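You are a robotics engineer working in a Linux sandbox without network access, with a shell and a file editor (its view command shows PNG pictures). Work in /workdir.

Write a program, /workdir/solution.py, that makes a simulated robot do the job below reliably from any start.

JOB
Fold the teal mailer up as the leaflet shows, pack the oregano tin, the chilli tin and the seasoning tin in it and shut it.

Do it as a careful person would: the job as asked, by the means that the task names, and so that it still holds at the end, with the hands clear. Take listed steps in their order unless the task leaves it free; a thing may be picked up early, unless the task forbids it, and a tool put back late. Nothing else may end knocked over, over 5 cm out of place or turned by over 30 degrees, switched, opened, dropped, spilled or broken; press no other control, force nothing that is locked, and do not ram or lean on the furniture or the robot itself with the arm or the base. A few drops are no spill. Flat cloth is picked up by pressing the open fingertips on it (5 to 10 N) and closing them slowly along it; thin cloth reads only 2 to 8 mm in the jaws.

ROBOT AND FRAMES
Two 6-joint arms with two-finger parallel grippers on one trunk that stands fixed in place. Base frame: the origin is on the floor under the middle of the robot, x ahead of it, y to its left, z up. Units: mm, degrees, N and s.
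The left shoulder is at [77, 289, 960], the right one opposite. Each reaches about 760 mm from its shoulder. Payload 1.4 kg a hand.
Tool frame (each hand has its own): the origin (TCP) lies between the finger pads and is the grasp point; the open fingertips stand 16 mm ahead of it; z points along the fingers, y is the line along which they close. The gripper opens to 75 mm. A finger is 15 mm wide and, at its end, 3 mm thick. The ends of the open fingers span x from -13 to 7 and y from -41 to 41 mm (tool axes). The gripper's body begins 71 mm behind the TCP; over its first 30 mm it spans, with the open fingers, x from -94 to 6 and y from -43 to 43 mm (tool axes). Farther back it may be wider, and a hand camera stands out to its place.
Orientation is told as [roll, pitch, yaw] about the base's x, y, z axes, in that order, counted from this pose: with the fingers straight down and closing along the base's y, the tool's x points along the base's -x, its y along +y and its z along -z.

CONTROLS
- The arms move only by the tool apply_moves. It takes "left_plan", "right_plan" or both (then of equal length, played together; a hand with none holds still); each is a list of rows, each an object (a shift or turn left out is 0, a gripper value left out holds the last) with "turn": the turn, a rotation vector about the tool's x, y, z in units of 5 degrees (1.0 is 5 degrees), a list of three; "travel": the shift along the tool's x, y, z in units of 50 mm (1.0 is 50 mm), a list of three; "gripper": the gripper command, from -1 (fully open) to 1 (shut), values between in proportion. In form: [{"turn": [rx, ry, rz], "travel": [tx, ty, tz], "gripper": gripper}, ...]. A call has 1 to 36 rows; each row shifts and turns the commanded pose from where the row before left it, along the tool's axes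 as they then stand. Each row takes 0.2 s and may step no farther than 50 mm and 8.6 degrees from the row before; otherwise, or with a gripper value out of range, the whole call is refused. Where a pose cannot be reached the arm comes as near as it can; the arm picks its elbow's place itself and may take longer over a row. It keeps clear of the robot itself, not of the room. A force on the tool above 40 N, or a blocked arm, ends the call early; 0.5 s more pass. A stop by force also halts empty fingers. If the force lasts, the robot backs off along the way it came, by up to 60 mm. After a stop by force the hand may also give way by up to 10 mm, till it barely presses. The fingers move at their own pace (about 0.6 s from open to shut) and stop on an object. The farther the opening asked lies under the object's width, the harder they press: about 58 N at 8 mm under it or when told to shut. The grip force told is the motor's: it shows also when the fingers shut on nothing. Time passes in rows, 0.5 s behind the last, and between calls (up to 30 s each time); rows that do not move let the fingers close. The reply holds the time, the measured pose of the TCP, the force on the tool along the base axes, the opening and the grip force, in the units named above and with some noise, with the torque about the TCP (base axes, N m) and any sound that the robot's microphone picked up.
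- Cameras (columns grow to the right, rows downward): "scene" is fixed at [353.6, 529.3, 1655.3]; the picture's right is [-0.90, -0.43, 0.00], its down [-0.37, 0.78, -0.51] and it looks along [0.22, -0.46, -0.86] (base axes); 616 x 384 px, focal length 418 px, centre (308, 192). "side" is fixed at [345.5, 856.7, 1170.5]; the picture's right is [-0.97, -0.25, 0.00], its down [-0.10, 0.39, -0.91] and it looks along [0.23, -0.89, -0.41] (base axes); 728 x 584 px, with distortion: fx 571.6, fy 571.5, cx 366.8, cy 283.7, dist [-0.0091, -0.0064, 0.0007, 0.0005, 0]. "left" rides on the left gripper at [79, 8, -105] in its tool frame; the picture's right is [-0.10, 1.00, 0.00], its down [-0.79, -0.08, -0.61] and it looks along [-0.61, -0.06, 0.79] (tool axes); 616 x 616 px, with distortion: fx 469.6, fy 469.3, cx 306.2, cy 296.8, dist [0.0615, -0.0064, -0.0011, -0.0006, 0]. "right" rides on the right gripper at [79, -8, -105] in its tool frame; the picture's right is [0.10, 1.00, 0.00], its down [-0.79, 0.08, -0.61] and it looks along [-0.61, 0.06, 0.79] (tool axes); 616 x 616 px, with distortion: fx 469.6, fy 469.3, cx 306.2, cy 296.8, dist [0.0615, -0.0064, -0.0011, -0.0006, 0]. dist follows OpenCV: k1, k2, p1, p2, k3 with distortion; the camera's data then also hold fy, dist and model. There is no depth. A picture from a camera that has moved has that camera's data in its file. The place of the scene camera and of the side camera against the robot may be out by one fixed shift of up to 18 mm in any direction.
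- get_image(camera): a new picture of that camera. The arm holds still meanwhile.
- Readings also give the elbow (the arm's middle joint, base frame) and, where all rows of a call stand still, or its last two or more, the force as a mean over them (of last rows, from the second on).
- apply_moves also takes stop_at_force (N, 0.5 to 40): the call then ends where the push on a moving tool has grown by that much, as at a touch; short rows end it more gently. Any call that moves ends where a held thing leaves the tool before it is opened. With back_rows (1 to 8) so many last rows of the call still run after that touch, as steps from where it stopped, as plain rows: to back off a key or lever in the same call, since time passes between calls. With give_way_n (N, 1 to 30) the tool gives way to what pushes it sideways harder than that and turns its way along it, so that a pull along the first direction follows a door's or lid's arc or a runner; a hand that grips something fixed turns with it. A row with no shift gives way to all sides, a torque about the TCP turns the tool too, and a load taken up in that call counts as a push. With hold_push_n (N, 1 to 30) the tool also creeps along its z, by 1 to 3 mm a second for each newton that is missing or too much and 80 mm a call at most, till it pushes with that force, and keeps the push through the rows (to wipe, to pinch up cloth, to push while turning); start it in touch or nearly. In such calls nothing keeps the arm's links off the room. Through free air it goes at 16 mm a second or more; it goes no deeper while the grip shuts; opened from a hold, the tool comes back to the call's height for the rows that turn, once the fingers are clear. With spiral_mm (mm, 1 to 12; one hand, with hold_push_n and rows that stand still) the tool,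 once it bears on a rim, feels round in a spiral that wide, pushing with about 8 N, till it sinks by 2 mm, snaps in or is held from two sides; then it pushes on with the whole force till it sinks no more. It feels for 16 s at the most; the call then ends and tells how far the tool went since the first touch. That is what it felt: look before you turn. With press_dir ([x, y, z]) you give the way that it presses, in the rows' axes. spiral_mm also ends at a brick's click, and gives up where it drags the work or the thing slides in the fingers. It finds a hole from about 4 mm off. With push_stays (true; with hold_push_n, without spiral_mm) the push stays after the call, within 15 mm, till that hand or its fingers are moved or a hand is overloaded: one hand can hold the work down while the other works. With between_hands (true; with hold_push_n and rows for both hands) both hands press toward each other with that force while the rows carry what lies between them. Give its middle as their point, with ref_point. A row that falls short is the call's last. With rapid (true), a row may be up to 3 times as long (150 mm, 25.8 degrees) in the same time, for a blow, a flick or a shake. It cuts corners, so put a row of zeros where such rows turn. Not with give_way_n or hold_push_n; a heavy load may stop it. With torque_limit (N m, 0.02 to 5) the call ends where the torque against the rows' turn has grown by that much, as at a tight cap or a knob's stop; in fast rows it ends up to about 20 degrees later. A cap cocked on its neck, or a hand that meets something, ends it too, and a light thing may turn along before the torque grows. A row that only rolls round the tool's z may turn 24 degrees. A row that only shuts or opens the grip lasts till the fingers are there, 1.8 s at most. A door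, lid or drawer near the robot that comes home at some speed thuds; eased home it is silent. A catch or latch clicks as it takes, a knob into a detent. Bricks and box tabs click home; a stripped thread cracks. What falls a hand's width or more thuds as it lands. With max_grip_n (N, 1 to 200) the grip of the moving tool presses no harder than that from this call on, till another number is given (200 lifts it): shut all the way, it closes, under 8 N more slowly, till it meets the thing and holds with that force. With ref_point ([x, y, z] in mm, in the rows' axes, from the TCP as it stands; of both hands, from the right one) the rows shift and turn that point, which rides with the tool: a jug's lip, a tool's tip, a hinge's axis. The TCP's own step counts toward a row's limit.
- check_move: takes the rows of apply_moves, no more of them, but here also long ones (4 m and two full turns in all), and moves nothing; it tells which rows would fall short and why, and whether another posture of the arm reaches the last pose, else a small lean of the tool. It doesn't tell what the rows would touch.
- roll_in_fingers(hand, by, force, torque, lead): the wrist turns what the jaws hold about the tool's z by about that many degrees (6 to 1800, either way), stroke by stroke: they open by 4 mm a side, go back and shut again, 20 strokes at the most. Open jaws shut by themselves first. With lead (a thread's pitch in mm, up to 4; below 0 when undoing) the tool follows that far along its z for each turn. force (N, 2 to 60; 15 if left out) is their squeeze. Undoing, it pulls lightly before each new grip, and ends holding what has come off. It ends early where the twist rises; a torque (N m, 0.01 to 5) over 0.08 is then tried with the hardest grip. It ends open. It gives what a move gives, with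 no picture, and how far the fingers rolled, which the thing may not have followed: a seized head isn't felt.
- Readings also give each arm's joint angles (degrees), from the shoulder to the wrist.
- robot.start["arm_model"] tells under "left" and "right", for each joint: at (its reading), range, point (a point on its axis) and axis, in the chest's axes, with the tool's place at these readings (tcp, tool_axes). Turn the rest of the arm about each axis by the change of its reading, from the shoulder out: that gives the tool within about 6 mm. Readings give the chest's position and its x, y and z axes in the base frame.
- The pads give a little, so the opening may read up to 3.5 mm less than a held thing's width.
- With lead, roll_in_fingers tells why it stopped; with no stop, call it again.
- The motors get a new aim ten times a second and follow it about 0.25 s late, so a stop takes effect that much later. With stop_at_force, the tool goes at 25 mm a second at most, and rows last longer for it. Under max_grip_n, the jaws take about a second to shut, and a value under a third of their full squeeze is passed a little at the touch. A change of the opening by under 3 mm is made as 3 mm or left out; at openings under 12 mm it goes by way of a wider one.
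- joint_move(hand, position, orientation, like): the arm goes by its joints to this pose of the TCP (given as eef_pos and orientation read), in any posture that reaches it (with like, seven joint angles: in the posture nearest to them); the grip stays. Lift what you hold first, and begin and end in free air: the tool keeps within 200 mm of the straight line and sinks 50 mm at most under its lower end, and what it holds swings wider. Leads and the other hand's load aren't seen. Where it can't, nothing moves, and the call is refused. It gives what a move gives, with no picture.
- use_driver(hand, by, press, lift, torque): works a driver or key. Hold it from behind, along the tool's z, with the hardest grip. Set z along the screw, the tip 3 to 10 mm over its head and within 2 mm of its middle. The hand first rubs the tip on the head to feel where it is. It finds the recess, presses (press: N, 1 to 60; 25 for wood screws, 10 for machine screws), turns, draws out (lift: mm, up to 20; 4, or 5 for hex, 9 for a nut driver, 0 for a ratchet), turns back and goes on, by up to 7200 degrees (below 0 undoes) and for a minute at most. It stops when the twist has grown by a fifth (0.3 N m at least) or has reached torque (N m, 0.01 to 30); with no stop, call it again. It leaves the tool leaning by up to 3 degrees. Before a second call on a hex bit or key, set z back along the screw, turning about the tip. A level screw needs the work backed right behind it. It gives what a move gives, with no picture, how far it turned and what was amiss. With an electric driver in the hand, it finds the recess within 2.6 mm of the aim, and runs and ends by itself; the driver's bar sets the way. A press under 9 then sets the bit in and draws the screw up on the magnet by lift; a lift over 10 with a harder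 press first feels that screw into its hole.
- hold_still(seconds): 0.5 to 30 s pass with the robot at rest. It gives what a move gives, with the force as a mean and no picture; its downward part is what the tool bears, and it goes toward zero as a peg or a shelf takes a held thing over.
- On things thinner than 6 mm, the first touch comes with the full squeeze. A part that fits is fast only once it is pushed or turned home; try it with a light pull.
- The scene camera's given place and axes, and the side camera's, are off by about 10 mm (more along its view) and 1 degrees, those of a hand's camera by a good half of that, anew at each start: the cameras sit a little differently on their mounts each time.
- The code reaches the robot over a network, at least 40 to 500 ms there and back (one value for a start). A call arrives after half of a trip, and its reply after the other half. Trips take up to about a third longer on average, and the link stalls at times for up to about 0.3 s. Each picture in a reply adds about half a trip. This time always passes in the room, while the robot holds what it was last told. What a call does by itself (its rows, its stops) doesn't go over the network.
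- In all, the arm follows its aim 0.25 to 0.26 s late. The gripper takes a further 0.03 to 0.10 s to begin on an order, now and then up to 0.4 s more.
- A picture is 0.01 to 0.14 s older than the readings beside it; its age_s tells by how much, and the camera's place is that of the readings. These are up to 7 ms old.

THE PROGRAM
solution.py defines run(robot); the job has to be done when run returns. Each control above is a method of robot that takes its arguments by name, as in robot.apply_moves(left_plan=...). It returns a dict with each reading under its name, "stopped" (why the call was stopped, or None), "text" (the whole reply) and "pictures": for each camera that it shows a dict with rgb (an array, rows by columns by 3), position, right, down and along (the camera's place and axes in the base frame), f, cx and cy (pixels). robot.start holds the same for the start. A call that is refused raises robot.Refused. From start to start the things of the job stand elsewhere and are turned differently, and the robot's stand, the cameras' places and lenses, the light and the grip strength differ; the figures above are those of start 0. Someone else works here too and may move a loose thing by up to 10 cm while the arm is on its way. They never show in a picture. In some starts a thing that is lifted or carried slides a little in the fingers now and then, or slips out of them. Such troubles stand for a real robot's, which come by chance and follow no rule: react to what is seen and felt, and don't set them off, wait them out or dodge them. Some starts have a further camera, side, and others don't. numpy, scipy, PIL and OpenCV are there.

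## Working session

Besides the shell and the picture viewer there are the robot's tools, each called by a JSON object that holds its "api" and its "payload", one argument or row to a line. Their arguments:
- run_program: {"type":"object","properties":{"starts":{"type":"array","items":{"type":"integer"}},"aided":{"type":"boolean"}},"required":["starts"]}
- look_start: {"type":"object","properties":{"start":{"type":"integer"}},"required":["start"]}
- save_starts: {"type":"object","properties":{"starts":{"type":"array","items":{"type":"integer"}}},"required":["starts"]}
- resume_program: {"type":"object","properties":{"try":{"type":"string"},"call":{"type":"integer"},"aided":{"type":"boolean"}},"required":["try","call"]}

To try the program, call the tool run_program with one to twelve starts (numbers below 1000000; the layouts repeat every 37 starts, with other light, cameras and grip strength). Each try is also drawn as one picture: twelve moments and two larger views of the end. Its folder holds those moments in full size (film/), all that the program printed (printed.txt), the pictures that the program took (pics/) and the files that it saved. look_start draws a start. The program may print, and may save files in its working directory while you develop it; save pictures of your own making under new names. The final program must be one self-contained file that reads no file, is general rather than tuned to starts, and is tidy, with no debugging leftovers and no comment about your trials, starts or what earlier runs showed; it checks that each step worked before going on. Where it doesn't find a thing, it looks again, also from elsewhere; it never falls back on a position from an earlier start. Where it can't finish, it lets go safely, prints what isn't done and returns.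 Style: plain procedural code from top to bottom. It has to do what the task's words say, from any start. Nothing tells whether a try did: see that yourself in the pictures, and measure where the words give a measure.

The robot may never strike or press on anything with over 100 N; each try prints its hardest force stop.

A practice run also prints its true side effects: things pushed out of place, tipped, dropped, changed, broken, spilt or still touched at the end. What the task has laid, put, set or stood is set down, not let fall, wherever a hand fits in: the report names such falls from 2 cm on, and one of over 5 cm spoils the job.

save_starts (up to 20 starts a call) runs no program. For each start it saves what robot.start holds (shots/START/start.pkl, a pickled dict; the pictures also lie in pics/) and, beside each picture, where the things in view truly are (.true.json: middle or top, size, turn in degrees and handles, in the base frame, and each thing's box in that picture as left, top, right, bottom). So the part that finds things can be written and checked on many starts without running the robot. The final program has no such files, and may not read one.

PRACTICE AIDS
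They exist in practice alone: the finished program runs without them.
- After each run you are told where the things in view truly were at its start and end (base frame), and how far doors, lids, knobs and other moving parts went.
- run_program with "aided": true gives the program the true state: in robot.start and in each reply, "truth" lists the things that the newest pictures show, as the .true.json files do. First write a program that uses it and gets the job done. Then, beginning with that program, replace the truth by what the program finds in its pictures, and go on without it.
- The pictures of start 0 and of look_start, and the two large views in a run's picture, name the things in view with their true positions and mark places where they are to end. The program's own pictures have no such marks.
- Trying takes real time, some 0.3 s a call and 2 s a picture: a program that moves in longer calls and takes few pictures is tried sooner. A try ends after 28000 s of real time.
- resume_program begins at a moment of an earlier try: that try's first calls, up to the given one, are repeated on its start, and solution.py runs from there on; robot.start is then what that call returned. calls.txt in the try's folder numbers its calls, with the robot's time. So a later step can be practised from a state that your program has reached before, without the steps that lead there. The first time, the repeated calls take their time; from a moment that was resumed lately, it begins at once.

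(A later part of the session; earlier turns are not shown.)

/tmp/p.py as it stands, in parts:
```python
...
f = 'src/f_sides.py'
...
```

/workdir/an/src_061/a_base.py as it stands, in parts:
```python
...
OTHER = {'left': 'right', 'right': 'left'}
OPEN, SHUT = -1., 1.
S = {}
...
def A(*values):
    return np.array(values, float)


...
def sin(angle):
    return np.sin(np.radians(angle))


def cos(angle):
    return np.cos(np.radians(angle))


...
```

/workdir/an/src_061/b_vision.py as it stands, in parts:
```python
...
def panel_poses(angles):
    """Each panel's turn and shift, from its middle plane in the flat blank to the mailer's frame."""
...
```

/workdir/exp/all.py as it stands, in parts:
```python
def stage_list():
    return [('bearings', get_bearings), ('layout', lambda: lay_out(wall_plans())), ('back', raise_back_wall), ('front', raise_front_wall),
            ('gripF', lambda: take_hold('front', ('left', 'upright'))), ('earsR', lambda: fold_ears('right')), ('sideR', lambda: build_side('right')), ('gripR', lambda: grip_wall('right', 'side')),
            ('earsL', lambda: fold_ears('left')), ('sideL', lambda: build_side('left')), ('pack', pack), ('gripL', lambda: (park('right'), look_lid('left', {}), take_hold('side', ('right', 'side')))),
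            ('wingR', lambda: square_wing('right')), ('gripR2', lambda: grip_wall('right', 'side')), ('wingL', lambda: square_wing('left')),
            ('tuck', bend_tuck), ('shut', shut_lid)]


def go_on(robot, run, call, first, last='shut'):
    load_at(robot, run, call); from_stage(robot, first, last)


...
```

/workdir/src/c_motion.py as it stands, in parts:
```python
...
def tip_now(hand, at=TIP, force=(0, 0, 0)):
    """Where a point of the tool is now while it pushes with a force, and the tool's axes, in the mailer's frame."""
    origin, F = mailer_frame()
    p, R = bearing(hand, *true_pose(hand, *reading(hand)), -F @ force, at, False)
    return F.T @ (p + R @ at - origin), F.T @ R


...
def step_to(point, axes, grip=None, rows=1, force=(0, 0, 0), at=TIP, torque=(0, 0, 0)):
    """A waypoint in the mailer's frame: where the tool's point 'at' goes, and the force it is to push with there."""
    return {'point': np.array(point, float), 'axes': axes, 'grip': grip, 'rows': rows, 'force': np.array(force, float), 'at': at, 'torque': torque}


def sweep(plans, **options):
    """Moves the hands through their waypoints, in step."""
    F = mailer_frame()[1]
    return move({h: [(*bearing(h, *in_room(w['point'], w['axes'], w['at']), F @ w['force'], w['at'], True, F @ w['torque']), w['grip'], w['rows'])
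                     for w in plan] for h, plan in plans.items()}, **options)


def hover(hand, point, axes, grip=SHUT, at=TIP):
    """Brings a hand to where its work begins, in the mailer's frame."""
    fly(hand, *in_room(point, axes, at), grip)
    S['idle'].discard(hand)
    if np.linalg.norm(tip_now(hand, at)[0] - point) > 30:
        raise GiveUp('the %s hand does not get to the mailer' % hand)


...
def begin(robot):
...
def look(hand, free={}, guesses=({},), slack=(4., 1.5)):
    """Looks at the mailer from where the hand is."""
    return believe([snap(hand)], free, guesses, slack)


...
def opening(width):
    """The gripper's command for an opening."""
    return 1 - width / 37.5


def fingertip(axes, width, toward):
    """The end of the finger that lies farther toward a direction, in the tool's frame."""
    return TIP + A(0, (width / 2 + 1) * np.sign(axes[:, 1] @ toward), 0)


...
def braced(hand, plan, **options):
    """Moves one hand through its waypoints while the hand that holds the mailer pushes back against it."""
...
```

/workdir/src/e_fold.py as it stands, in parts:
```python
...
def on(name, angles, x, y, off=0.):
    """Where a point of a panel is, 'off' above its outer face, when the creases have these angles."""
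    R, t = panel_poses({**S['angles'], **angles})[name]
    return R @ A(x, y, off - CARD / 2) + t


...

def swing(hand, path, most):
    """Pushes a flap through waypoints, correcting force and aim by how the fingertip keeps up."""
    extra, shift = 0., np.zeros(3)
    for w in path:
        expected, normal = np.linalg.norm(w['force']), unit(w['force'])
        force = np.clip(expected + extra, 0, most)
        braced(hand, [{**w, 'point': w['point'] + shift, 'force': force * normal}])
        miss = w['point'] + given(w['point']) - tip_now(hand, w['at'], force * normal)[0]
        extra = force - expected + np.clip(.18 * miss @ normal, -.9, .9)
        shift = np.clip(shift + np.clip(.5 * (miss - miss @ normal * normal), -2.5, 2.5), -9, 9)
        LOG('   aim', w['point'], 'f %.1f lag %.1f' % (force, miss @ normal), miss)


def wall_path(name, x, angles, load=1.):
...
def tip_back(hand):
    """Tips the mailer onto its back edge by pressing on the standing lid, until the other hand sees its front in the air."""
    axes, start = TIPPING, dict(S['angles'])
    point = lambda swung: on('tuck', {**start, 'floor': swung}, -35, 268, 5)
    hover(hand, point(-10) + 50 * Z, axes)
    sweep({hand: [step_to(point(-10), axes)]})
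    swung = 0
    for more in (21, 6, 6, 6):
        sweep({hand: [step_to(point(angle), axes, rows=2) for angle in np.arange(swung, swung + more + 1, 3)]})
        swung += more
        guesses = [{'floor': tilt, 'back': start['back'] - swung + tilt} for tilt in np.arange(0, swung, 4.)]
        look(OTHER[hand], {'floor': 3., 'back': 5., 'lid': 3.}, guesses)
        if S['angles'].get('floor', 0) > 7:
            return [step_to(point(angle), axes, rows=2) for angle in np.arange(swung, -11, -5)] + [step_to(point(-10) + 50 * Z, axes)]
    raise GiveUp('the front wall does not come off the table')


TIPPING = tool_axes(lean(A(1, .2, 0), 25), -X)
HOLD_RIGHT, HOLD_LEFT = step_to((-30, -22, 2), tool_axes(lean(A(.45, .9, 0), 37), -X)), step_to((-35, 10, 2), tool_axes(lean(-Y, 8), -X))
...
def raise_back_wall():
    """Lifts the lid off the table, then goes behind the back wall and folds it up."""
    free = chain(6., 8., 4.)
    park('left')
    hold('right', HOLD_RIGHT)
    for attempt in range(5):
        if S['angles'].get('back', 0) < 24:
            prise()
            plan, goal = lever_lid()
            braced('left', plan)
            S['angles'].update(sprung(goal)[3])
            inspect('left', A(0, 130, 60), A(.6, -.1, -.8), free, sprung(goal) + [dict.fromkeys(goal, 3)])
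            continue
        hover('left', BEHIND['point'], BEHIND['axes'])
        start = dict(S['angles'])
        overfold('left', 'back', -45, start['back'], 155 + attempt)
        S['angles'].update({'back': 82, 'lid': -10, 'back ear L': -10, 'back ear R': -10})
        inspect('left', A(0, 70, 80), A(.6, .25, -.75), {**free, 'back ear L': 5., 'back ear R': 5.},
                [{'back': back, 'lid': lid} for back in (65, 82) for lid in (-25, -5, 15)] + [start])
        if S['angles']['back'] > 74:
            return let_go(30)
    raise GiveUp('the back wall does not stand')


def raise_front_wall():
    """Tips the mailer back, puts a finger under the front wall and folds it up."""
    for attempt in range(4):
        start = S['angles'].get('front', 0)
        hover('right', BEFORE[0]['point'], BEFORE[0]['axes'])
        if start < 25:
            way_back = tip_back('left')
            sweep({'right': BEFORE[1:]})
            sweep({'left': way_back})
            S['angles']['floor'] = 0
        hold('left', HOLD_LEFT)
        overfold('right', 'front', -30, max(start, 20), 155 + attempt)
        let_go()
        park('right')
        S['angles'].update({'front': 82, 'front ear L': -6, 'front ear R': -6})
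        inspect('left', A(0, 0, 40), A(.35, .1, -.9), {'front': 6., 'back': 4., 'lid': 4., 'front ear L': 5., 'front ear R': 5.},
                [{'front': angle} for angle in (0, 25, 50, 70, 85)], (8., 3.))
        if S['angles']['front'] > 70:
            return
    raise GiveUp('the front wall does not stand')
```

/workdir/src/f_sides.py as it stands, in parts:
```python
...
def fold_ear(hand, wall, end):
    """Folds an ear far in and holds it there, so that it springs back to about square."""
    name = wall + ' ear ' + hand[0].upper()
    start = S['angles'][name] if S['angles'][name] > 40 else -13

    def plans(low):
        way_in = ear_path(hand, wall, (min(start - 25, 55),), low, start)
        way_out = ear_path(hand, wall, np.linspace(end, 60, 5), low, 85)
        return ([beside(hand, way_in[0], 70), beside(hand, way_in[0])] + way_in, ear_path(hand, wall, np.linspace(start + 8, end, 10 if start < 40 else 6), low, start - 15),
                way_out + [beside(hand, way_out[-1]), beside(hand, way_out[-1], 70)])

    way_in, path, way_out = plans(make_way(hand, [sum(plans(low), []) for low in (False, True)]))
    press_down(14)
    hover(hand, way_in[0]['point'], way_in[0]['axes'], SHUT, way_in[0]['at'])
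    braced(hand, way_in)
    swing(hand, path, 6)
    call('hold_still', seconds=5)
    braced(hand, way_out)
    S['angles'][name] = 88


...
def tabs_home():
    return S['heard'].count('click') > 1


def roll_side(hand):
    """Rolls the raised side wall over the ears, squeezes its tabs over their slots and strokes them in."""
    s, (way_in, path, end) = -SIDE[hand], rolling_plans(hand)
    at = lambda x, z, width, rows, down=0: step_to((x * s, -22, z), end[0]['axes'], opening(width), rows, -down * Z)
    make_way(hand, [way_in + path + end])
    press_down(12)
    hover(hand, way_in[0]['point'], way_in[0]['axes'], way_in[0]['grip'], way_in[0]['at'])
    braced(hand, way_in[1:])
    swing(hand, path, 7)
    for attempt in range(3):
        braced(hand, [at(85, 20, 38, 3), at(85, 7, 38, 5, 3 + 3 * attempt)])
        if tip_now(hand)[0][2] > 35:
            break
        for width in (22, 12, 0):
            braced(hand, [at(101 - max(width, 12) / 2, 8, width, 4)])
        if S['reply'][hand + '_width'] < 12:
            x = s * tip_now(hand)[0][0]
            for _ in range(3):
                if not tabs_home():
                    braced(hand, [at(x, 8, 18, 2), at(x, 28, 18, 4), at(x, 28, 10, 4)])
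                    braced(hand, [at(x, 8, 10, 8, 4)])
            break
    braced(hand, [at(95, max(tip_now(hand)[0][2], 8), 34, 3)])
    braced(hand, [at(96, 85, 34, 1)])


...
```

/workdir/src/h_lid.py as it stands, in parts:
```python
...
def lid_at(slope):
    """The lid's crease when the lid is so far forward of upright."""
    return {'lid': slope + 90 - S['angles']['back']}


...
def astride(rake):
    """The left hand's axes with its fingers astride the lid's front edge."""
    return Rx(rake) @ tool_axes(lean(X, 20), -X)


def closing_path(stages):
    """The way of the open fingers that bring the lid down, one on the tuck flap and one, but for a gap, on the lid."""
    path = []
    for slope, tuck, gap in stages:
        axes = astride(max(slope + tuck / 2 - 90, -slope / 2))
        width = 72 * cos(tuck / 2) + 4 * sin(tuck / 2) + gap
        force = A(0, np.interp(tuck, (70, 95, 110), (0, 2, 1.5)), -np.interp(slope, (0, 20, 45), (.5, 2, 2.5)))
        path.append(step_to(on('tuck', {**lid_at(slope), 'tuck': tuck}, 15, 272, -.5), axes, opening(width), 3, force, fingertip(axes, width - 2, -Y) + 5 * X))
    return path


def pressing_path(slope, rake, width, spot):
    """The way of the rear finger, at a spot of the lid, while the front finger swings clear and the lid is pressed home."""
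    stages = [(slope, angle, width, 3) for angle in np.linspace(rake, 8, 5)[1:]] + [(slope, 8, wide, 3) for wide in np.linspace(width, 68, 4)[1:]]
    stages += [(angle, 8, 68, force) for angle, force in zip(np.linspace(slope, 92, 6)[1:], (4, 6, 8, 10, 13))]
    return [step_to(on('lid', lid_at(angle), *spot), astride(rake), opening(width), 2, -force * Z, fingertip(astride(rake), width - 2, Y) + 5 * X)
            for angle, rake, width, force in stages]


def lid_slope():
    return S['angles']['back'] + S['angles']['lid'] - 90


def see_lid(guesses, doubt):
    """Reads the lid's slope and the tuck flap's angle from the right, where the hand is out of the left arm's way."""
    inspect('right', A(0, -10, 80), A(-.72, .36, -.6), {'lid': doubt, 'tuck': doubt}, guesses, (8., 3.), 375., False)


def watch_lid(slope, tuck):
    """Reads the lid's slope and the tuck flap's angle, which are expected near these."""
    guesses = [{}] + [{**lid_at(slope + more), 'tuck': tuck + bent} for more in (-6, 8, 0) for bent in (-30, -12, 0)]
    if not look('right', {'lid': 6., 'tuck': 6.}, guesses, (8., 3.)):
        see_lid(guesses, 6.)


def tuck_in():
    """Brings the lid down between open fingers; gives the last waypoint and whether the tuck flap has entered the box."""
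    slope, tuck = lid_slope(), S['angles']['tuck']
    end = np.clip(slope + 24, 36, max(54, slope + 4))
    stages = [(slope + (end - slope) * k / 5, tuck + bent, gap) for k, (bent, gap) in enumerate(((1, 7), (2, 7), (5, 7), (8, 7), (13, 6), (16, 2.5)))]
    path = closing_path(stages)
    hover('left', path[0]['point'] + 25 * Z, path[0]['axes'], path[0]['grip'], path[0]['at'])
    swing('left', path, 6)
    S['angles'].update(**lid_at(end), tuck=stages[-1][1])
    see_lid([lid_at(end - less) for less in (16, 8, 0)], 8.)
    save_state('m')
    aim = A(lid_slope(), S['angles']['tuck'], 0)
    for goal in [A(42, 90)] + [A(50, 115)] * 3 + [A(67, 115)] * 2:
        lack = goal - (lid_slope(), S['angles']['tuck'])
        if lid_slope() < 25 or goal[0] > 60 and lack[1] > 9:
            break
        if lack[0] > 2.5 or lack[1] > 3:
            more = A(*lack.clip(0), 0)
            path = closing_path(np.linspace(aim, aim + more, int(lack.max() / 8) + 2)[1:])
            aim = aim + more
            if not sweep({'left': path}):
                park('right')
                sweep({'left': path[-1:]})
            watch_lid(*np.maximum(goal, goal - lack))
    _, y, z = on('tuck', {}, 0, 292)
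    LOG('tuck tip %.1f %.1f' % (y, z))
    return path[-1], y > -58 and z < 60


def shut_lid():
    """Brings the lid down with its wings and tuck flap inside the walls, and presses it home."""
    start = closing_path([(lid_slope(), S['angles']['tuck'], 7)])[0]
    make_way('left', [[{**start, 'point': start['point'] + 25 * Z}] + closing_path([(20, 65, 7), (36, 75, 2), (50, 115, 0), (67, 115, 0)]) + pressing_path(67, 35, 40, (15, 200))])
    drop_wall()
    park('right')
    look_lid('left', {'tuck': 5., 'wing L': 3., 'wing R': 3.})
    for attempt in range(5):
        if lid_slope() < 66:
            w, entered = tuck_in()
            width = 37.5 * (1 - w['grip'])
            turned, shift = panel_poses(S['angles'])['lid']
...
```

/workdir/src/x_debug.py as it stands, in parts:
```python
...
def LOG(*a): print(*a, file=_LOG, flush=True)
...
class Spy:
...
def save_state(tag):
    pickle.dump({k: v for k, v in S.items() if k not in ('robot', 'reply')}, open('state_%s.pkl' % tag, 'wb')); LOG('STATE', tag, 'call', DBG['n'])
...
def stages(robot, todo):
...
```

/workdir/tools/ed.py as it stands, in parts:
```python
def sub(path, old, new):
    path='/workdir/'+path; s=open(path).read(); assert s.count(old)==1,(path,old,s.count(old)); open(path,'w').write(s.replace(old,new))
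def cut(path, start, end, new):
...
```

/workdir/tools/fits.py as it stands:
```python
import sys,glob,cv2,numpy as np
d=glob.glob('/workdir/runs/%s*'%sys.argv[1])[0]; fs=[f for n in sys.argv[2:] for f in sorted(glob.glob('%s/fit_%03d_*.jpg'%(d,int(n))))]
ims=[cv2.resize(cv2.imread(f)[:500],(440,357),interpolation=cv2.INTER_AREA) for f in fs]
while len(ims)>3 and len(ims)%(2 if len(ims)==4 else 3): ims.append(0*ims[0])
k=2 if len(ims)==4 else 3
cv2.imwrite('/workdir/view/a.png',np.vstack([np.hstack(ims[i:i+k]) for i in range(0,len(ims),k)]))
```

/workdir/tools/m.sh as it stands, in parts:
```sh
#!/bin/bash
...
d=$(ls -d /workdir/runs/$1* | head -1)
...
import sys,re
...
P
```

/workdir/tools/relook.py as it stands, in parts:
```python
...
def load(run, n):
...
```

```bash
cd /workdir && grep 'OK ' runs/063_start49/log.txt | cut -c1-18 | tr '\n' ' '; echo; for st in R L; do a=$(grep "OK ears$st" runs/063_start49/log.txt | sed 's/.*#\([0-9]*\).*/\1/'); b=$(grep "OK side$st " runs/063_start49/log.txt | sed 's/.*#\([0-9]*\).*/\1/'); tools/m.sh 063_start49 $a $b "^back|^front|out$st|top$st|in$st" | grep -v '^ aim' | grep "in$st=1[01]" | head -14| cut -c1-170; echo; done; st=L;  tools/m.sh 063_start7 383 496 "^back|^front|out$st|top$st|in$st" | grep -v '^ aim' | grep "in$st=1[01]" | head -8| cut -c1-170
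```

```text
OK bearings #72 15 OK layout #90 81s  OK back #134 238s  OK front #167 118s OK gripF #183 82s  OK earsR #237 367s OK sideR #350 786s OK gripR #354 31s  OK earsL #400 237s OK sideL #463 362s OK pack #530 181s  
#251 L[-60.6 -59.8 36 ] F[-1 2 11] w2.4 R[195.3 -20.5 55 ] F[1 -0 -2] w0.0 back=68 front=90 inR=11 outR=21 topR=12
#286 L[-61.6 -59.2 36 ] F[0 0 12] w2.4 R[77.8 -22.1 52.6] F[9 -6 2] w53.5 back=84 front=90 inR=10 outR=90 topR=88
#293 L[-62.8 -58.8 35.8] F[0 -2 14] w2.4 R[94.1 -19.5 6.7] F[-6 3 -1] w12.6 back=85 front=90 inR=107 outR=90 topR=70
#294 L[-62.8 -58.9 35.8] F[-0 -1 12] w2.4 R[95.6 -19.8 6.3] F[0 0 -0] w8.4 back=85 front=90 inR=111 outR=90 topR=69
#295 L[-62.5 -59 35.8] F[-0 -1 11] w2.4 R[96.3 -21.8 22.3] F[3 -2 0] w10.1 back=85 front=90 inR=109 outR=90 topR=69
#296 L[-62.5 -58.9 35.8] F[0 -1 12] w2.4 R[96.2 -21.9 15 ] F[-0 -0 5] w10.1 back=85 front=90 inR=109 outR=90 topR=69
#297 L[-62 -58.9 35.8] F[1 0 13] w2.4 R[95.4 -24.2 21.9] F[9 -5 0] w10.8 back=84 front=90 inR=108 outR=90 topR=70
#298 L[-62 -58.9 35.7] F[-0 -1 11] w2.4 R[96.4 -23.1 17.2] F[5 -2 6] w10.8 back=84 front=90 inR=108 outR=90 topR=70
#299 L[-61.3 -59 35.8] F[-1 -1 12] w2.4 R[96.5 -23 21.4] F[-0 0 0] w10.8 back=84 front=90 inR=108 outR=90 topR=69
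#300 L[-61.3 -58.9 35.7] F[-1 -0 12] w2.4 R[96.5 -23.6 17.1] F[-1 2 7] w10.5 back=84 front=90 inR=109 outR=90 topR=69
#301 L[-61.3 -59 35.8] F[1 -1 10] w2.4 R[97.7 -23.5 15 ] F[4 -2 -1] w33.6 back=84 front=90 inR=109 outR=90 topR=70
#302 L[-61.3 -59 35.8] F[0 -1 12] w2.4 R[97.6 -22.9 79.6] F[-5 3 -0] w33.6 back~84 front=90 inR=109 outR=90 topR=70
#307 R[94.2 -9.9 93 ] F[6 -4 -1] w0.0 back~84 front=90 inR=108 outR=90 topR=70
#308 L[-62.1 -60.1 35.7] F[0 -1 14] w2.4 R[93.7 -9.7 91.8] F[7 -4 -2] w0.0 back~84 front=90 inR=108 outR=90 topR=70

#414 L[-197.8 -23.6 54.8] F[-6 5 -2] w0.0 R[95 -16.3 39.3] F[-1 3 14] w8.4 back~84 front=88 inL=10 outL=21 topL=11 
#449 L[-77.8 -22 52.3] F[-1 1 2] w53.5 R[95 -15.6 38.7] F[1 -1 14] w8.4 back~91 front=88 inL=10 outL=90 topL=90 
#456 L[-92.6 -20.8 5.3] F[3 2 -1] w12.2 R[96.5 -15.2 38.6] F[1 -2 14] w8.4 back~91 front=88 inL=108 outL=90 topL=70 
#457 L[-94.7 -21.3 5 ] F[2 -1 -0] w8.4 R[96 -15.2 38.6] F[1 -1 14] w8.4 back~91 front=88 inL=108 outL=90 topL=72 
#458 L[-95 -23.9 23.6] F[0 1 -1] w9.4 R[95.7 -15.2 38.6] F[-0 -1 13] w8.4 back~91 front=88 inL=101 outL=90 topL=79 

#397 L[-198.2 -21.4 56 ] F[2 -3 2] w0.0 R[94.6 -18.5 40.1] F[6 -4 16] w8.3 back~85 front=86 inL=11 outL=20 topL=12 
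#417 L[-77 -22.7 54.7] F[-1 2 1] w53.8 R[94.1 -19.6 40.6] F[-0 -1 15] w8.3 back~85 front=86 inL=11 outL=90 topL=86 
#424 L[-94.3 -22 5 ] F[-0 -1 -0] w11.3 R[95.3 -16 44.5] F[2 1 -1] w8.3 back~85 front=86 inL=109 outL=90 topL=70 stopped in row 3 (left hand): the held thing left the tool
#425 L[-94.8 -21.8 5.2] F[1 1 -2] w8.5 R[94.4 -19.7 40.1] F[1 -1 16] w8.3 back~85 front=86 inL=112 outL=90 topL=68 
#426 L[-95.8 -23.2 24.7] F[-1 -1 2] w11.2 R[93.5 -13 45.7] F[-0 2 -0] w8.3 back~85 front=86 inL=108 outL=90 topL=70 stopped in row 9 (left hand): the held thing left the 
#427 L[-95.8 -23.3 15.3] F[-1 -0 8] w10.9 R[92.5 -18.8 39.9] F[3 -2 16] w8.3 back~85 front=86 inL=109 outL=90 topL=69 
#428 L[-95.5 -21.7 26.4] F[-1 -1 -0] w10.6 R[92.6 -18.7 40 ] F[2 0 14] w8.3 back~85 front=86 inL=108 outL=90 topL=70 
#429 L[-95.1 -21.3 14.8] F[-2 -1 8] w10.8 R[92.5 -18.7 40 ] F[0 1 13] w8.3 back~85 front=86 inL=108 outL=90 topL=70 
```

```bash
cd /workdir && grep 'OK ' runs/063_start1/log.txt | cut -c1-18 | tr '\n' ' '; echo; b=$(grep "OK back " runs/063_start1/log.txt | sed 's/.*#\([0-9]*\).*/\1/'); tools/m.sh 063_start1 $((b-17)) $((b+30)) "^back|^front|be|lid|M" | sed 's/R\[[^]]*\] F\[[^]]*\] w[0-9.]*//' | cut -c1-170
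```

```text
OK bearings #73 16 OK layout #87 55s  OK back #131 265s  
#114 L[-46.6 70.1 50.8] F[2 5 -1] w0.0  M[409 113 741] y-10 t0 back=80 lid=11
 aim [-45 71.2 51.1] f 3.7 lag -0.1 [1.4 0.3 1 ]
#115 L[-46.2 63 52.3] F[0 3 -1] w0.0  M[409 113 741] y-10 t0 back=88 lid=11
 aim [-45 61.5 52.5] f 4.2 lag 2.2 [1.1 -2.3 0.8]
#116 L[-42.2 50.8 54.7] F[-7 1 3] w0.0  M[409 113 741] y-10 t0 back=100 lid=11
 aim [-45 51.7 52 ] f 5.2 lag 0.2 [-3 0.3 -2.2]
#117 L[-42.8 41.1 51 ] F[-0 3 2] w0.0  M[409 113 741] y-10 t0 back=111 lid=9
 aim [-45 42.2 49.7] f 5.7 lag -0.2 [-2.3 0.7 -1.1]
#118 L[-43 35.5 46.3] F[5 9 0] w0.0  M[409 113 741] y-10 t0 back=119
 aim [-45 33.3 45.6] f 6.2 lag 2.4 [-2.2 -2.4 -0.8]
#119 L[-43.2 28.8 41.4] F[2 5 6] w0.0  M[409 113 741] y-10 t0 back=128 lid=-12 
 aim [-45 26.7 41.1] f 7.5 lag 2.1 [-2 -2.1 -0.8]
#120 L[-43.7 24.4 38.1] F[-3 6 7] w0.0  M[409 113 741] y-10 t0 back=134 lid=-20 
 aim [-45 23.7 38.4] f 9.9 lag 0.9 [-1.6 -0.6 -0.7]
#121 L[-43.3 22.5 36.1] F[4 10 9] w0.0  M[409 113 741] y-10 t0 back=137 beL=-4 beR=-4 lid=-24 
 aim [-45 20.8 35.4] f 12.1 lag 2.3 [-2.1 -1.4 -1.8]
#122 L[-43.7 20.6 33.3] F[2 9 11] w0.0  M[409 113 741] y-10 t0 back=140 beL=-11 beR=-11 lid=-28 
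 aim [-45 18.2 32.3] f 14.6 lag 3.3 [-1.8 -2 -2.6]
#123 L[-43.9 18.5 30.8] F[1 9 15] w0.0  M[409 113 741] y-10 t0 back=144 beL=-21 beR=-21 lid=-33 
 aim [-45 15.9 28.9] f 17.3 lag 4.3 [-1.7 -2 -3.8]
#124 L[-44.1 17.2 27.4] F[-1 10 16] w0.0  M[409 113 741] y-10 t0 back=148 beL=-31 beR=-31 lid=-37 
 aim [-45 13.8 25.3] f 20.1 lag 5.0 [-1.7 -2.4 -4.4]
#126 L[-44.4 165.4 40.5] F[1 0 -0] w0.0  M[411 119 741] y-9 t0 back=111 beL=-38 beR~-68 lid=-22 stopped in row 17 (right hand): the arm was blocked (forearm on something 
 fly left size 110 lack 0 ends [51.7 50.5] ['survey', 'inspect', 'raise_back_wall']
#127 L[-75.3 42.8 215.9] F[-5 3 -3] w0.0 M[411 119 741] y-9 t0 back=91 beL=-38 beR~-68 lid=-22
#129 L[-35.2 104.5 260.3] F[4 2 1] w0.0 M[411 119 741] y-9 t0 back=91 beL=-38 beR~-68 lid=-22
#130 look 306/336 m244 [1.6 7.2 0.9] back=90(0.5) lid=-20(0.8) tuck=-2(0.6) back ear L=-10(4.9) back ear R=-10(5.0) M[411 119 741] y-9 t0 back=91 beL=-38 beR~-68 lid=-22
#131  M[411 119 741] y-9 t0 back=91 beL=-38 beR~-68 lid=-22
OK back #131 265s wait 440 cpu 39
STATE back call 131
===== front
#132  M[411 119 741] y-9 t0 back=91 beL~-38 beR~-68 lid=-22
#133 L[-181.9 339.7 183.9] F[2 1 2] w0.0 M[411 119 741] y-9 t0 back=91 beL=-38 beR~-68 lid~-22
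#134  M[411 119 741] y-9 t0 back=91 beL=-38 beR~-68 lid~-22
#135 L[-36.5 72.9 257.3] F[-0 1 -3] w0.0 M[411 119 741] y-9 t0 back=91 beL~-38 beR~-68 lid=-22
#136 L[-33.3 72 211.1] F[4 -1 4] w0.0 M[411 119 741] y-9 t0 back=91 beL=-38 beR~-68 lid=-22
#137 L[-34.8 176.5 174.5] F[3 -0 1] w0.0 M[410 123 751] y-10 t5 back=77 beL=-34 beR~-68 lid=-24
#138 look 65/103 m131 [-1.2 3.3 -0.6] floor=6(0.4) back=76(2.2) lid=-19(2.6) M[410 123 751] y-10 t5 back=77 beL=-34 beR~-68 lid=-24
#139 L[-34 193.9 161.2] F[-1 -1 1] w0.0 M[410 128 760] y-11 t11 back=77 beL=-31 beR~-68 lid=-24
#140 look 38/78 m179 [2.3 2.8 1.3] floor=3(0.9) back=69(2.6) lid=-19(2.6) M[410 128 761] y-11 t11 back=77 beL=-31 beR~-68 lid=-24
#141 L[-33.8 209.4 146 ] F[0 -1 1] w0.0 M[410 131 770] y-11 t18 back=77 beL=-31 beR~-68 lid=-24
#142 look 11/39 m217 [-1 0.5 0.5] floor=19(2.6) back=79(3.1) lid=-18(2.6) M[410 131 770] y-11 t18 back=77 beL=-31 beR~-68 lid=-24
#143 L[-34.6 224 129.5] F[2 -0 1] w0.0 M[411 136 779] y-11 t24 back=77 beL=-31 beR~-68 lid=-24
#144 look 7/25 m252 [43.7 147 42.2] floor=17(2.8) back=63(3.8) lid=-19(3.0) M[411 136 779] y-11 t24 back=77 beL=-31 beR~-68 lid=-24
FAILED front GiveUp('the front wall does not come off the table')
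```

```bash
cd /workdir && python3 - <<'P'
import re
for s in (0,1,2,3,5,6,7,8,9,49):
    st=None; mx={}; last={}; f={}
    for l in open(f'/workdir/runs/063_start{s}/log.txt'):
        if l.startswith('====='): st=l.split()[1]
        if st in('back','front'):
            m=re.search(r' f ([\d.]+) lag',l)
            if m: f[st]=m[1]
            t=l.partition('|')[2]
            m=re.search(st+r'=(-?\d+)',t)
            e=re.search(st[0]+r'e[LR]=(-?\d+)',t)
            if m:
                last[st]=int(m[1]); mx[st]=max(mx.get(st,0),int(m[1]))
            if e: mx[st+'e']=min(mx.get(st+'e',0),int(e[1])); last[st+'e']=int(e[1])
    print(s,mx,last,f)
P
```

```text
0 {'back': 146, 'backe': -25, 'front': 147, 'fronte': -28} {'back': 84, 'backe': -15, 'front': 88, 'fronte': -16} {'back': '20.3', 'front': '15.7'}
1 {'back': 148, 'backe': -38} {'back': 91, 'backe': -38} {'back': '20.1'}
2 {'back': 146, 'backe': -24, 'front': 145, 'fronte': -23} {'back': 84, 'backe': -14, 'front': 87, 'fronte': -13} {'back': '22.3', 'front': '12.5'}
3 {'back': 147, 'backe': -27, 'front': 145, 'fronte': -23} {'back': 84, 'backe': -14, 'front': 87, 'fronte': -12} {'back': '19.3', 'front': '14.5'}
5 {'back': 146, 'backe': -25, 'front': 146, 'fronte': -25} {'back': 83, 'backe': -14, 'front': 88, 'fronte': -13} {'back': '19.2', 'front': '16.7'}
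6 {'back': 145, 'backe': -22, 'front': 146, 'fronte': -25} {'back': 83, 'backe': -13, 'front': 87, 'fronte': -13} {'back': '19.8', 'front': '14.6'}
7 {'back': 147, 'backe': -27, 'front': 144, 'fronte': -20} {'back': 86, 'backe': -20, 'front': 86, 'fronte': -10} {'back': '21.2', 'front': '11.5'}
8 {'back': 145, 'backe': -22, 'front': 147, 'fronte': -28} {'back': 83, 'backe': -12, 'front': 88, 'fronte': -14} {'back': '19.8', 'front': '15.9'}
9 {'back': 145, 'backe': -22, 'front': 148, 'fronte': -30} {'back': 83, 'backe': -13, 'front': 92, 'fronte': -30} {'back': '19.6', 'front': '16.7'}
49 {'back': 145, 'backe': -24, 'front': 144, 'fronte': -20} {'back': 83, 'backe': -14, 'front': 86, 'fronte': -10} {'back': '20.2', 'front': '14.1'}
```

```bash
cd /workdir && python3 tools/fits.py 063_start1 138 140 142; python3 - <<'P'
import re,numpy as np
for s in (0,1,2,3,5,6,7,8,9,49):
    st=None; out={'back':[], 'front':[]}; cur=None
    for l in open(f'/workdir/runs/063_start{s}/log.txt'):
        if l.startswith('====='): st=l.split()[1]
        if st in out:
            m=re.search(st+r'=(-?\d+)',l.partition('|')[2])
            if m: cur=int(m[1])
            m=re.search(r'aim \[(.*?)\] f ([\d.]+) lag (-?[\d.]+)',l)
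            if m and cur and cur>138:
                p=np.array(m[1].split(),float); sg=1 if st=='back' else -1; r=51 if sg>0 else 47
                a=np.degrees(np.arctan2(p[2]-1.45,sg*p[1]-59)+3.45/r)
                out[st].append('%d:%.1f'%(cur,a-np.degrees(float(m[3])/r)-cur))
    print(s,out)
P
```

```text
0 {'back': ['142:4.7', '146:4.4'], 'front': ['141:5.0', '144:4.5', '147:3.9']}
1 {'back': ['140:3.1', '144:2.6', '148:2.4'], 'front': []}
2 {'back': ['142:2.9', '146:2.1'], 'front': ['140:7.2', '143:7.9', '145:8.0']}
3 {'back': ['139:5.0', '142:5.6', '147:4.9'], 'front': ['140:6.6', '143:6.9', '145:6.7']}
5 {'back': ['139:3.8', '143:3.9', '146:4.6'], 'front': ['142:4.2', '146:3.5']}
6 {'back': ['141:6.6', '145:5.7'], 'front': ['140:5.9', '143:5.8', '146:4.8']}
7 {'back': ['139:2.8', '143:3.0', '147:2.4'], 'front': ['140:8.5', '142:9.5', '144:8.8']}
8 {'back': ['142:4.9', '145:5.7'], 'front': ['142:4.3', '144:4.2', '147:5.0']}
9 {'back': ['141:5.6', '145:4.8'], 'front': ['141:4.9', '144:4.7', '148:3.4']}
49 {'back': ['142:4.8', '145:5.3'], 'front': ['140:7.7', '142:8.2', '144:8.3']}
```

View /workdir/view/a.png

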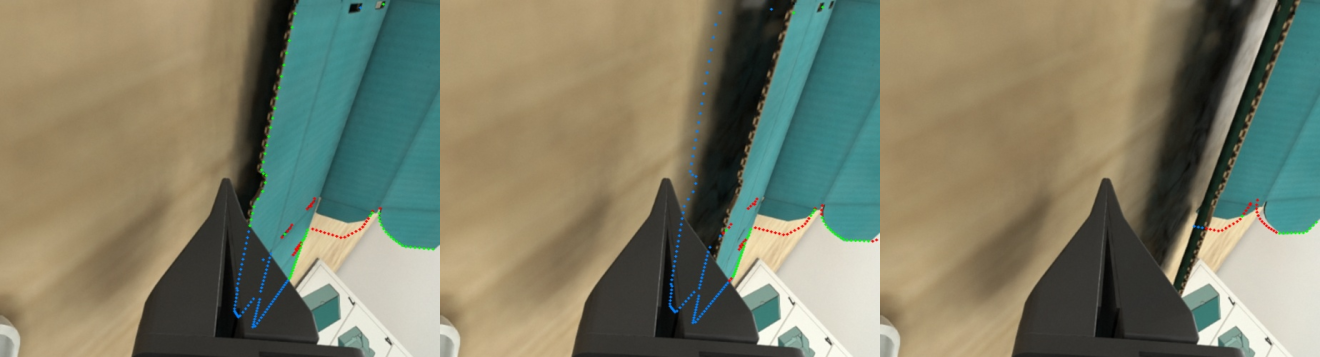

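```bash
cd /workdir && cp -r src an/src_063 && grep -h 'floor=' runs/063_start*/log.txt | sed 's/.*floor=\([^ ]*\).*M\[[^]]*\] y[-0-9]* \(t[0-9]*\).*/\1 \2/' | tr '\n' ';'
python3 - <<'P'
exec(open('/workdir/tools/ed.py').read())
sub('src/e_fold.py','''def swing(hand, path, most):
    """Pushes a flap through waypoints, correcting force and aim by how the fingertip keeps up."""
    extra, shift = 0., np.zeros(3)
''','''def swing(hand, path, most, shift=0 * Z):
    """Pushes a flap through waypoints, correcting force and aim by how the fingertip keeps up; gives the aim's last shift."""
    extra = 0.
''')
sub('src/e_fold.py','''(force, miss @ normal), miss)
''','''(force, miss @ normal), miss)
    return shift
''')
cut('src/e_fold.py','''    swung = 0
    for more in (21''','''TIPPING = ''','''    swung, more = 0, 21
    for _ in range(3):
        sweep({hand: [step_to(point(angle), axes, rows=2) for angle in np.arange(swung, swung + more + 1, 3)]})
        swung += more
        if S['angles'].get('floor', 0) > 3:
            break
        guesses = [{'floor': tilt, 'back': start['back'] - swung + tilt} for tilt in np.arange(0, swung, 4.)]
        look(OTHER[hand], {'floor': 3., 'back': 5., 'lid': 3.}, guesses)
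        more = 6
        if S['angles'].get('floor', 0) > 7:
            break
    return [step_to(point(angle), axes, rows=2) for angle in np.arange(swung, -11, -5)] + [step_to(point(-10) + 50 * Z, axes)]


''')
sub('src/e_fold.py',"start['back'], 155 + attempt)","start['back'], 152.5 + attempt)")
sub('src/e_fold.py',"max(start, 20), 155 + attempt)","max(start, 20), 153.5 + attempt)")
sub('src/e_fold.py',"for lid in (-25, -5, 15)] + [start])","for lid in (-25, -5, 15)] + [start, {'back': 90, 'lid': -20, 'back ear L': -35, 'back ear R': -35}])")
sub('src/e_fold.py',"for angle in (0, 25, 50, 70, 85)], (8., 3.))","for angle in (0, 25, 50, 70, 85)] + [{'front': 90, 'front ear L': -32, 'front ear R': -32}], (8., 3.))")
sub('src/f_sides.py',"if S['angles'][name] > 40 else -13","if not -13 < S['angles'][name] < 40 else -13")
sub('src/f_sides.py','''            x = s * tip_now(hand)[0][0]
            for _ in range(3):
                if not tabs_home():
                    braced(hand, [at(x, 8, 18, 2), at(x, 28, 18, 4), at(x, 28, 10, 4)])
                    braced(hand, [at(x, 8, 10, 8, 4)])
''','''            x, width = s * tip_now(hand)[0][0], 9.5
            for _ in range(5):
                if not tabs_home():
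                    braced(hand, [at(x, 8, 18, 2), at(x, 26, 18, 4)])
                    braced(hand, [at(x, 26, width, 4)])
                    wide = S['reply'][hand + '_width'] - 9.2
                    braced(hand, [at(x, 8, width, 8, 4)])
                    width = np.clip(width - wide, 5.5, 10)
''')
sub('src/c_motion.py',"return 1 - width / 37.5","return np.clip(1 - width / 37.5, OPEN, SHUT)")
cut('src/h_lid.py','def closing_path','def pressing_path','''def closing_path(stages):
    """The way of the open fingers that bring the lid down, one on the tuck flap and one, but for a gap, on the lid."""
    path = []
    for slope, tuck, gap in stages:
        rake, angles = max(slope + tuck / 2 - 90, -slope / 2), {**lid_at(slope), 'tuck': tuck}
        width = min((38 * sin(tuck) + 2 - 2 * cos(tuck)) / cos(slope - rake) + gap, 73)
        across = max(tuck - 50, 6) / 13
        along = (np.interp(slope, (-10, 15, 60), (40, 100, 150)) - across * (38 + 114 * cos(tuck))) / (114 * sin(tuck))
        force = panel_poses({**S['angles'], **angles})['tuck'][0] @ (0, along, across) if gap > 0 else A(0, 1, -2.6)
        path.append(step_to(on('tuck', angles, 15, 274, -.5), astride(rake), opening(width), 3, force, fingertip(astride(rake), width - 2, -Y) + 5 * X))
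    return path


''')
cut('src/h_lid.py','def tuck_in','def shut_lid','''def tuck_in():
    """Bends the tuck flap in while the lid is steep, so that the table takes the push, and brings both down between the fingers.

    Gives the last waypoint and whether the tuck flap has entered the box.
    """
    slope, tuck = lid_slope(), S['angles']['tuck']
    aim = A(max(20, slope + 6), 112, 7)
    path = closing_path([(slope + (aim[0] - slope) * share, tuck + (aim[1] - tuck) * bent, gap) for share, bent, gap in
                         ((0, .02, 30), (.25, .08, 30), (.5, .16, 30), (.75, .27, 28), (.9, .42, 24), (1, .58, 20), (1, .74, 15), (1, .88, 10), (1, 1, 7), (1, 1, 7))])
    hover('left', path[0]['point'] + 25 * Z, path[0]['axes'], path[0]['grip'], path[0]['at'])
    shift = swing('left', path, 10)
    S['angles'].update(**lid_at(aim[0]), tuck=aim[1])
    see_lid([{**lid_at(aim[0] + more), 'tuck': bent} for more in (-8, 8, 0) for bent in (65, 95, 112)], 8.)
    save_state('m')
    aim[2] = 0
    for goal in [A(aim[0] + 4, 114), A(38, 114)] + [A(50, 114)] * 2 + [A(67, 112)] * 2:
        lack = goal - (lid_slope(), S['angles']['tuck'])
        if lack[1] > (7 if goal[0] > 60 else 22):
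            break
        if lack[0] > 2.5 or lack[1] > 3 or goal[0] < 38:
            more = A(*lack.clip((0, -3), (20, 10)), 0)
            path = closing_path(np.linspace(aim, aim + more, int(more.max() / 7) + 2)[1:])
            aim, shift = aim + more, swing('left', path, 3.5, shift)
            watch_lid(*np.maximum(goal, goal - lack))
    _, y, z = on('tuck', {}, 0, 292)
    LOG('tuck tip %.1f %.1f' % (y, z))
    return path[-1], y > -58 and z < 60


''')
sub('src/h_lid.py',"closing_path([(lid_slope(), S['angles']['tuck'], 7)])[0]","closing_path([(lid_slope(), S['angles']['tuck'], 30)])[0]")
sub('src/h_lid.py',"[(20, 65, 7), (36, 75, 2), (50, 115, 0), (67, 115, 0)]","[(15, 70, 28), (20, 112, 7), (50, 115, 0), (67, 115, 0)]")
P
cat > exp/s1.py <<'E'


def run(robot):
    if robot.start['time'] < 5:
        begin(Spy(robot))
        return stages(robot, stage_list())
    go_on(robot, '063_start0', 592, 'shut')
E
tools/mk.sh exp/s1.py && python3 - <<'P'
exec(open('/workdir/tools/env.py').read())
S.update(pickle.load(open('/workdir/runs/063_start0/state_tuck.pkl','rb')))
for st in [(-8,57,30),(6,65,30),(13,71,28),(17,79,24),(20,88,20),(20,97,15),(20,112,7),(24,114,0),(50,114,0),(67,112,0)]:
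    w=closing_path([st])[0]; print(st,w['point'],w['force'],'%.1f'%(37.5*(1-w['grip'])))
P
```

```text
9(0.4) t8;6(0.4) t5;3(0.9) t11;19(2.6) t18;17(2.8) t24;8(0.4) t8;9(0.4) t8;9(0.5) t8;9(0.4) t9;9(0.5) t9;8(0.4) t7;9(0.4) t9;9(0.5) t9;(-8, 57, 30) [ 15.   47.8 203.8] [ 0.  -0.3 -0.5] 63.5
(6, 65, 30) [ 15.   12.1 192.2] [ 0.  -0.2 -1.2] 66.0
(13, 71, 28) [ 15.   -3.9 181.6] [ 0.   0.1 -1.6] 67.5
(17, 79, 24) [ 15.  -12.  171.6] [ 0.   0.5 -2.2] 67.1
(20, 88, 20) [ 15.  -16.5 161.9] [ 0.   1.  -2.7] 66.1
(20, 97, 15) [ 15.  -14.5 156.3] [ 0.   1.5 -3.3] 61.1
(20, 112, 7) [ 15.   -9.3 147.9] [ 0.   2.3 -4.4] 50.9
(24, 114, 0) [ 15. -14. 142.] [ 0.   1.  -2.6] 44.7
(50, 114, 0) [ 15.  -40.6 102.1] [ 0.   1.  -2.6] 44.7
(67, 112, 0) [ 15.  -48.6  71.3] [ 0.   1.  -2.6] 45.8
```

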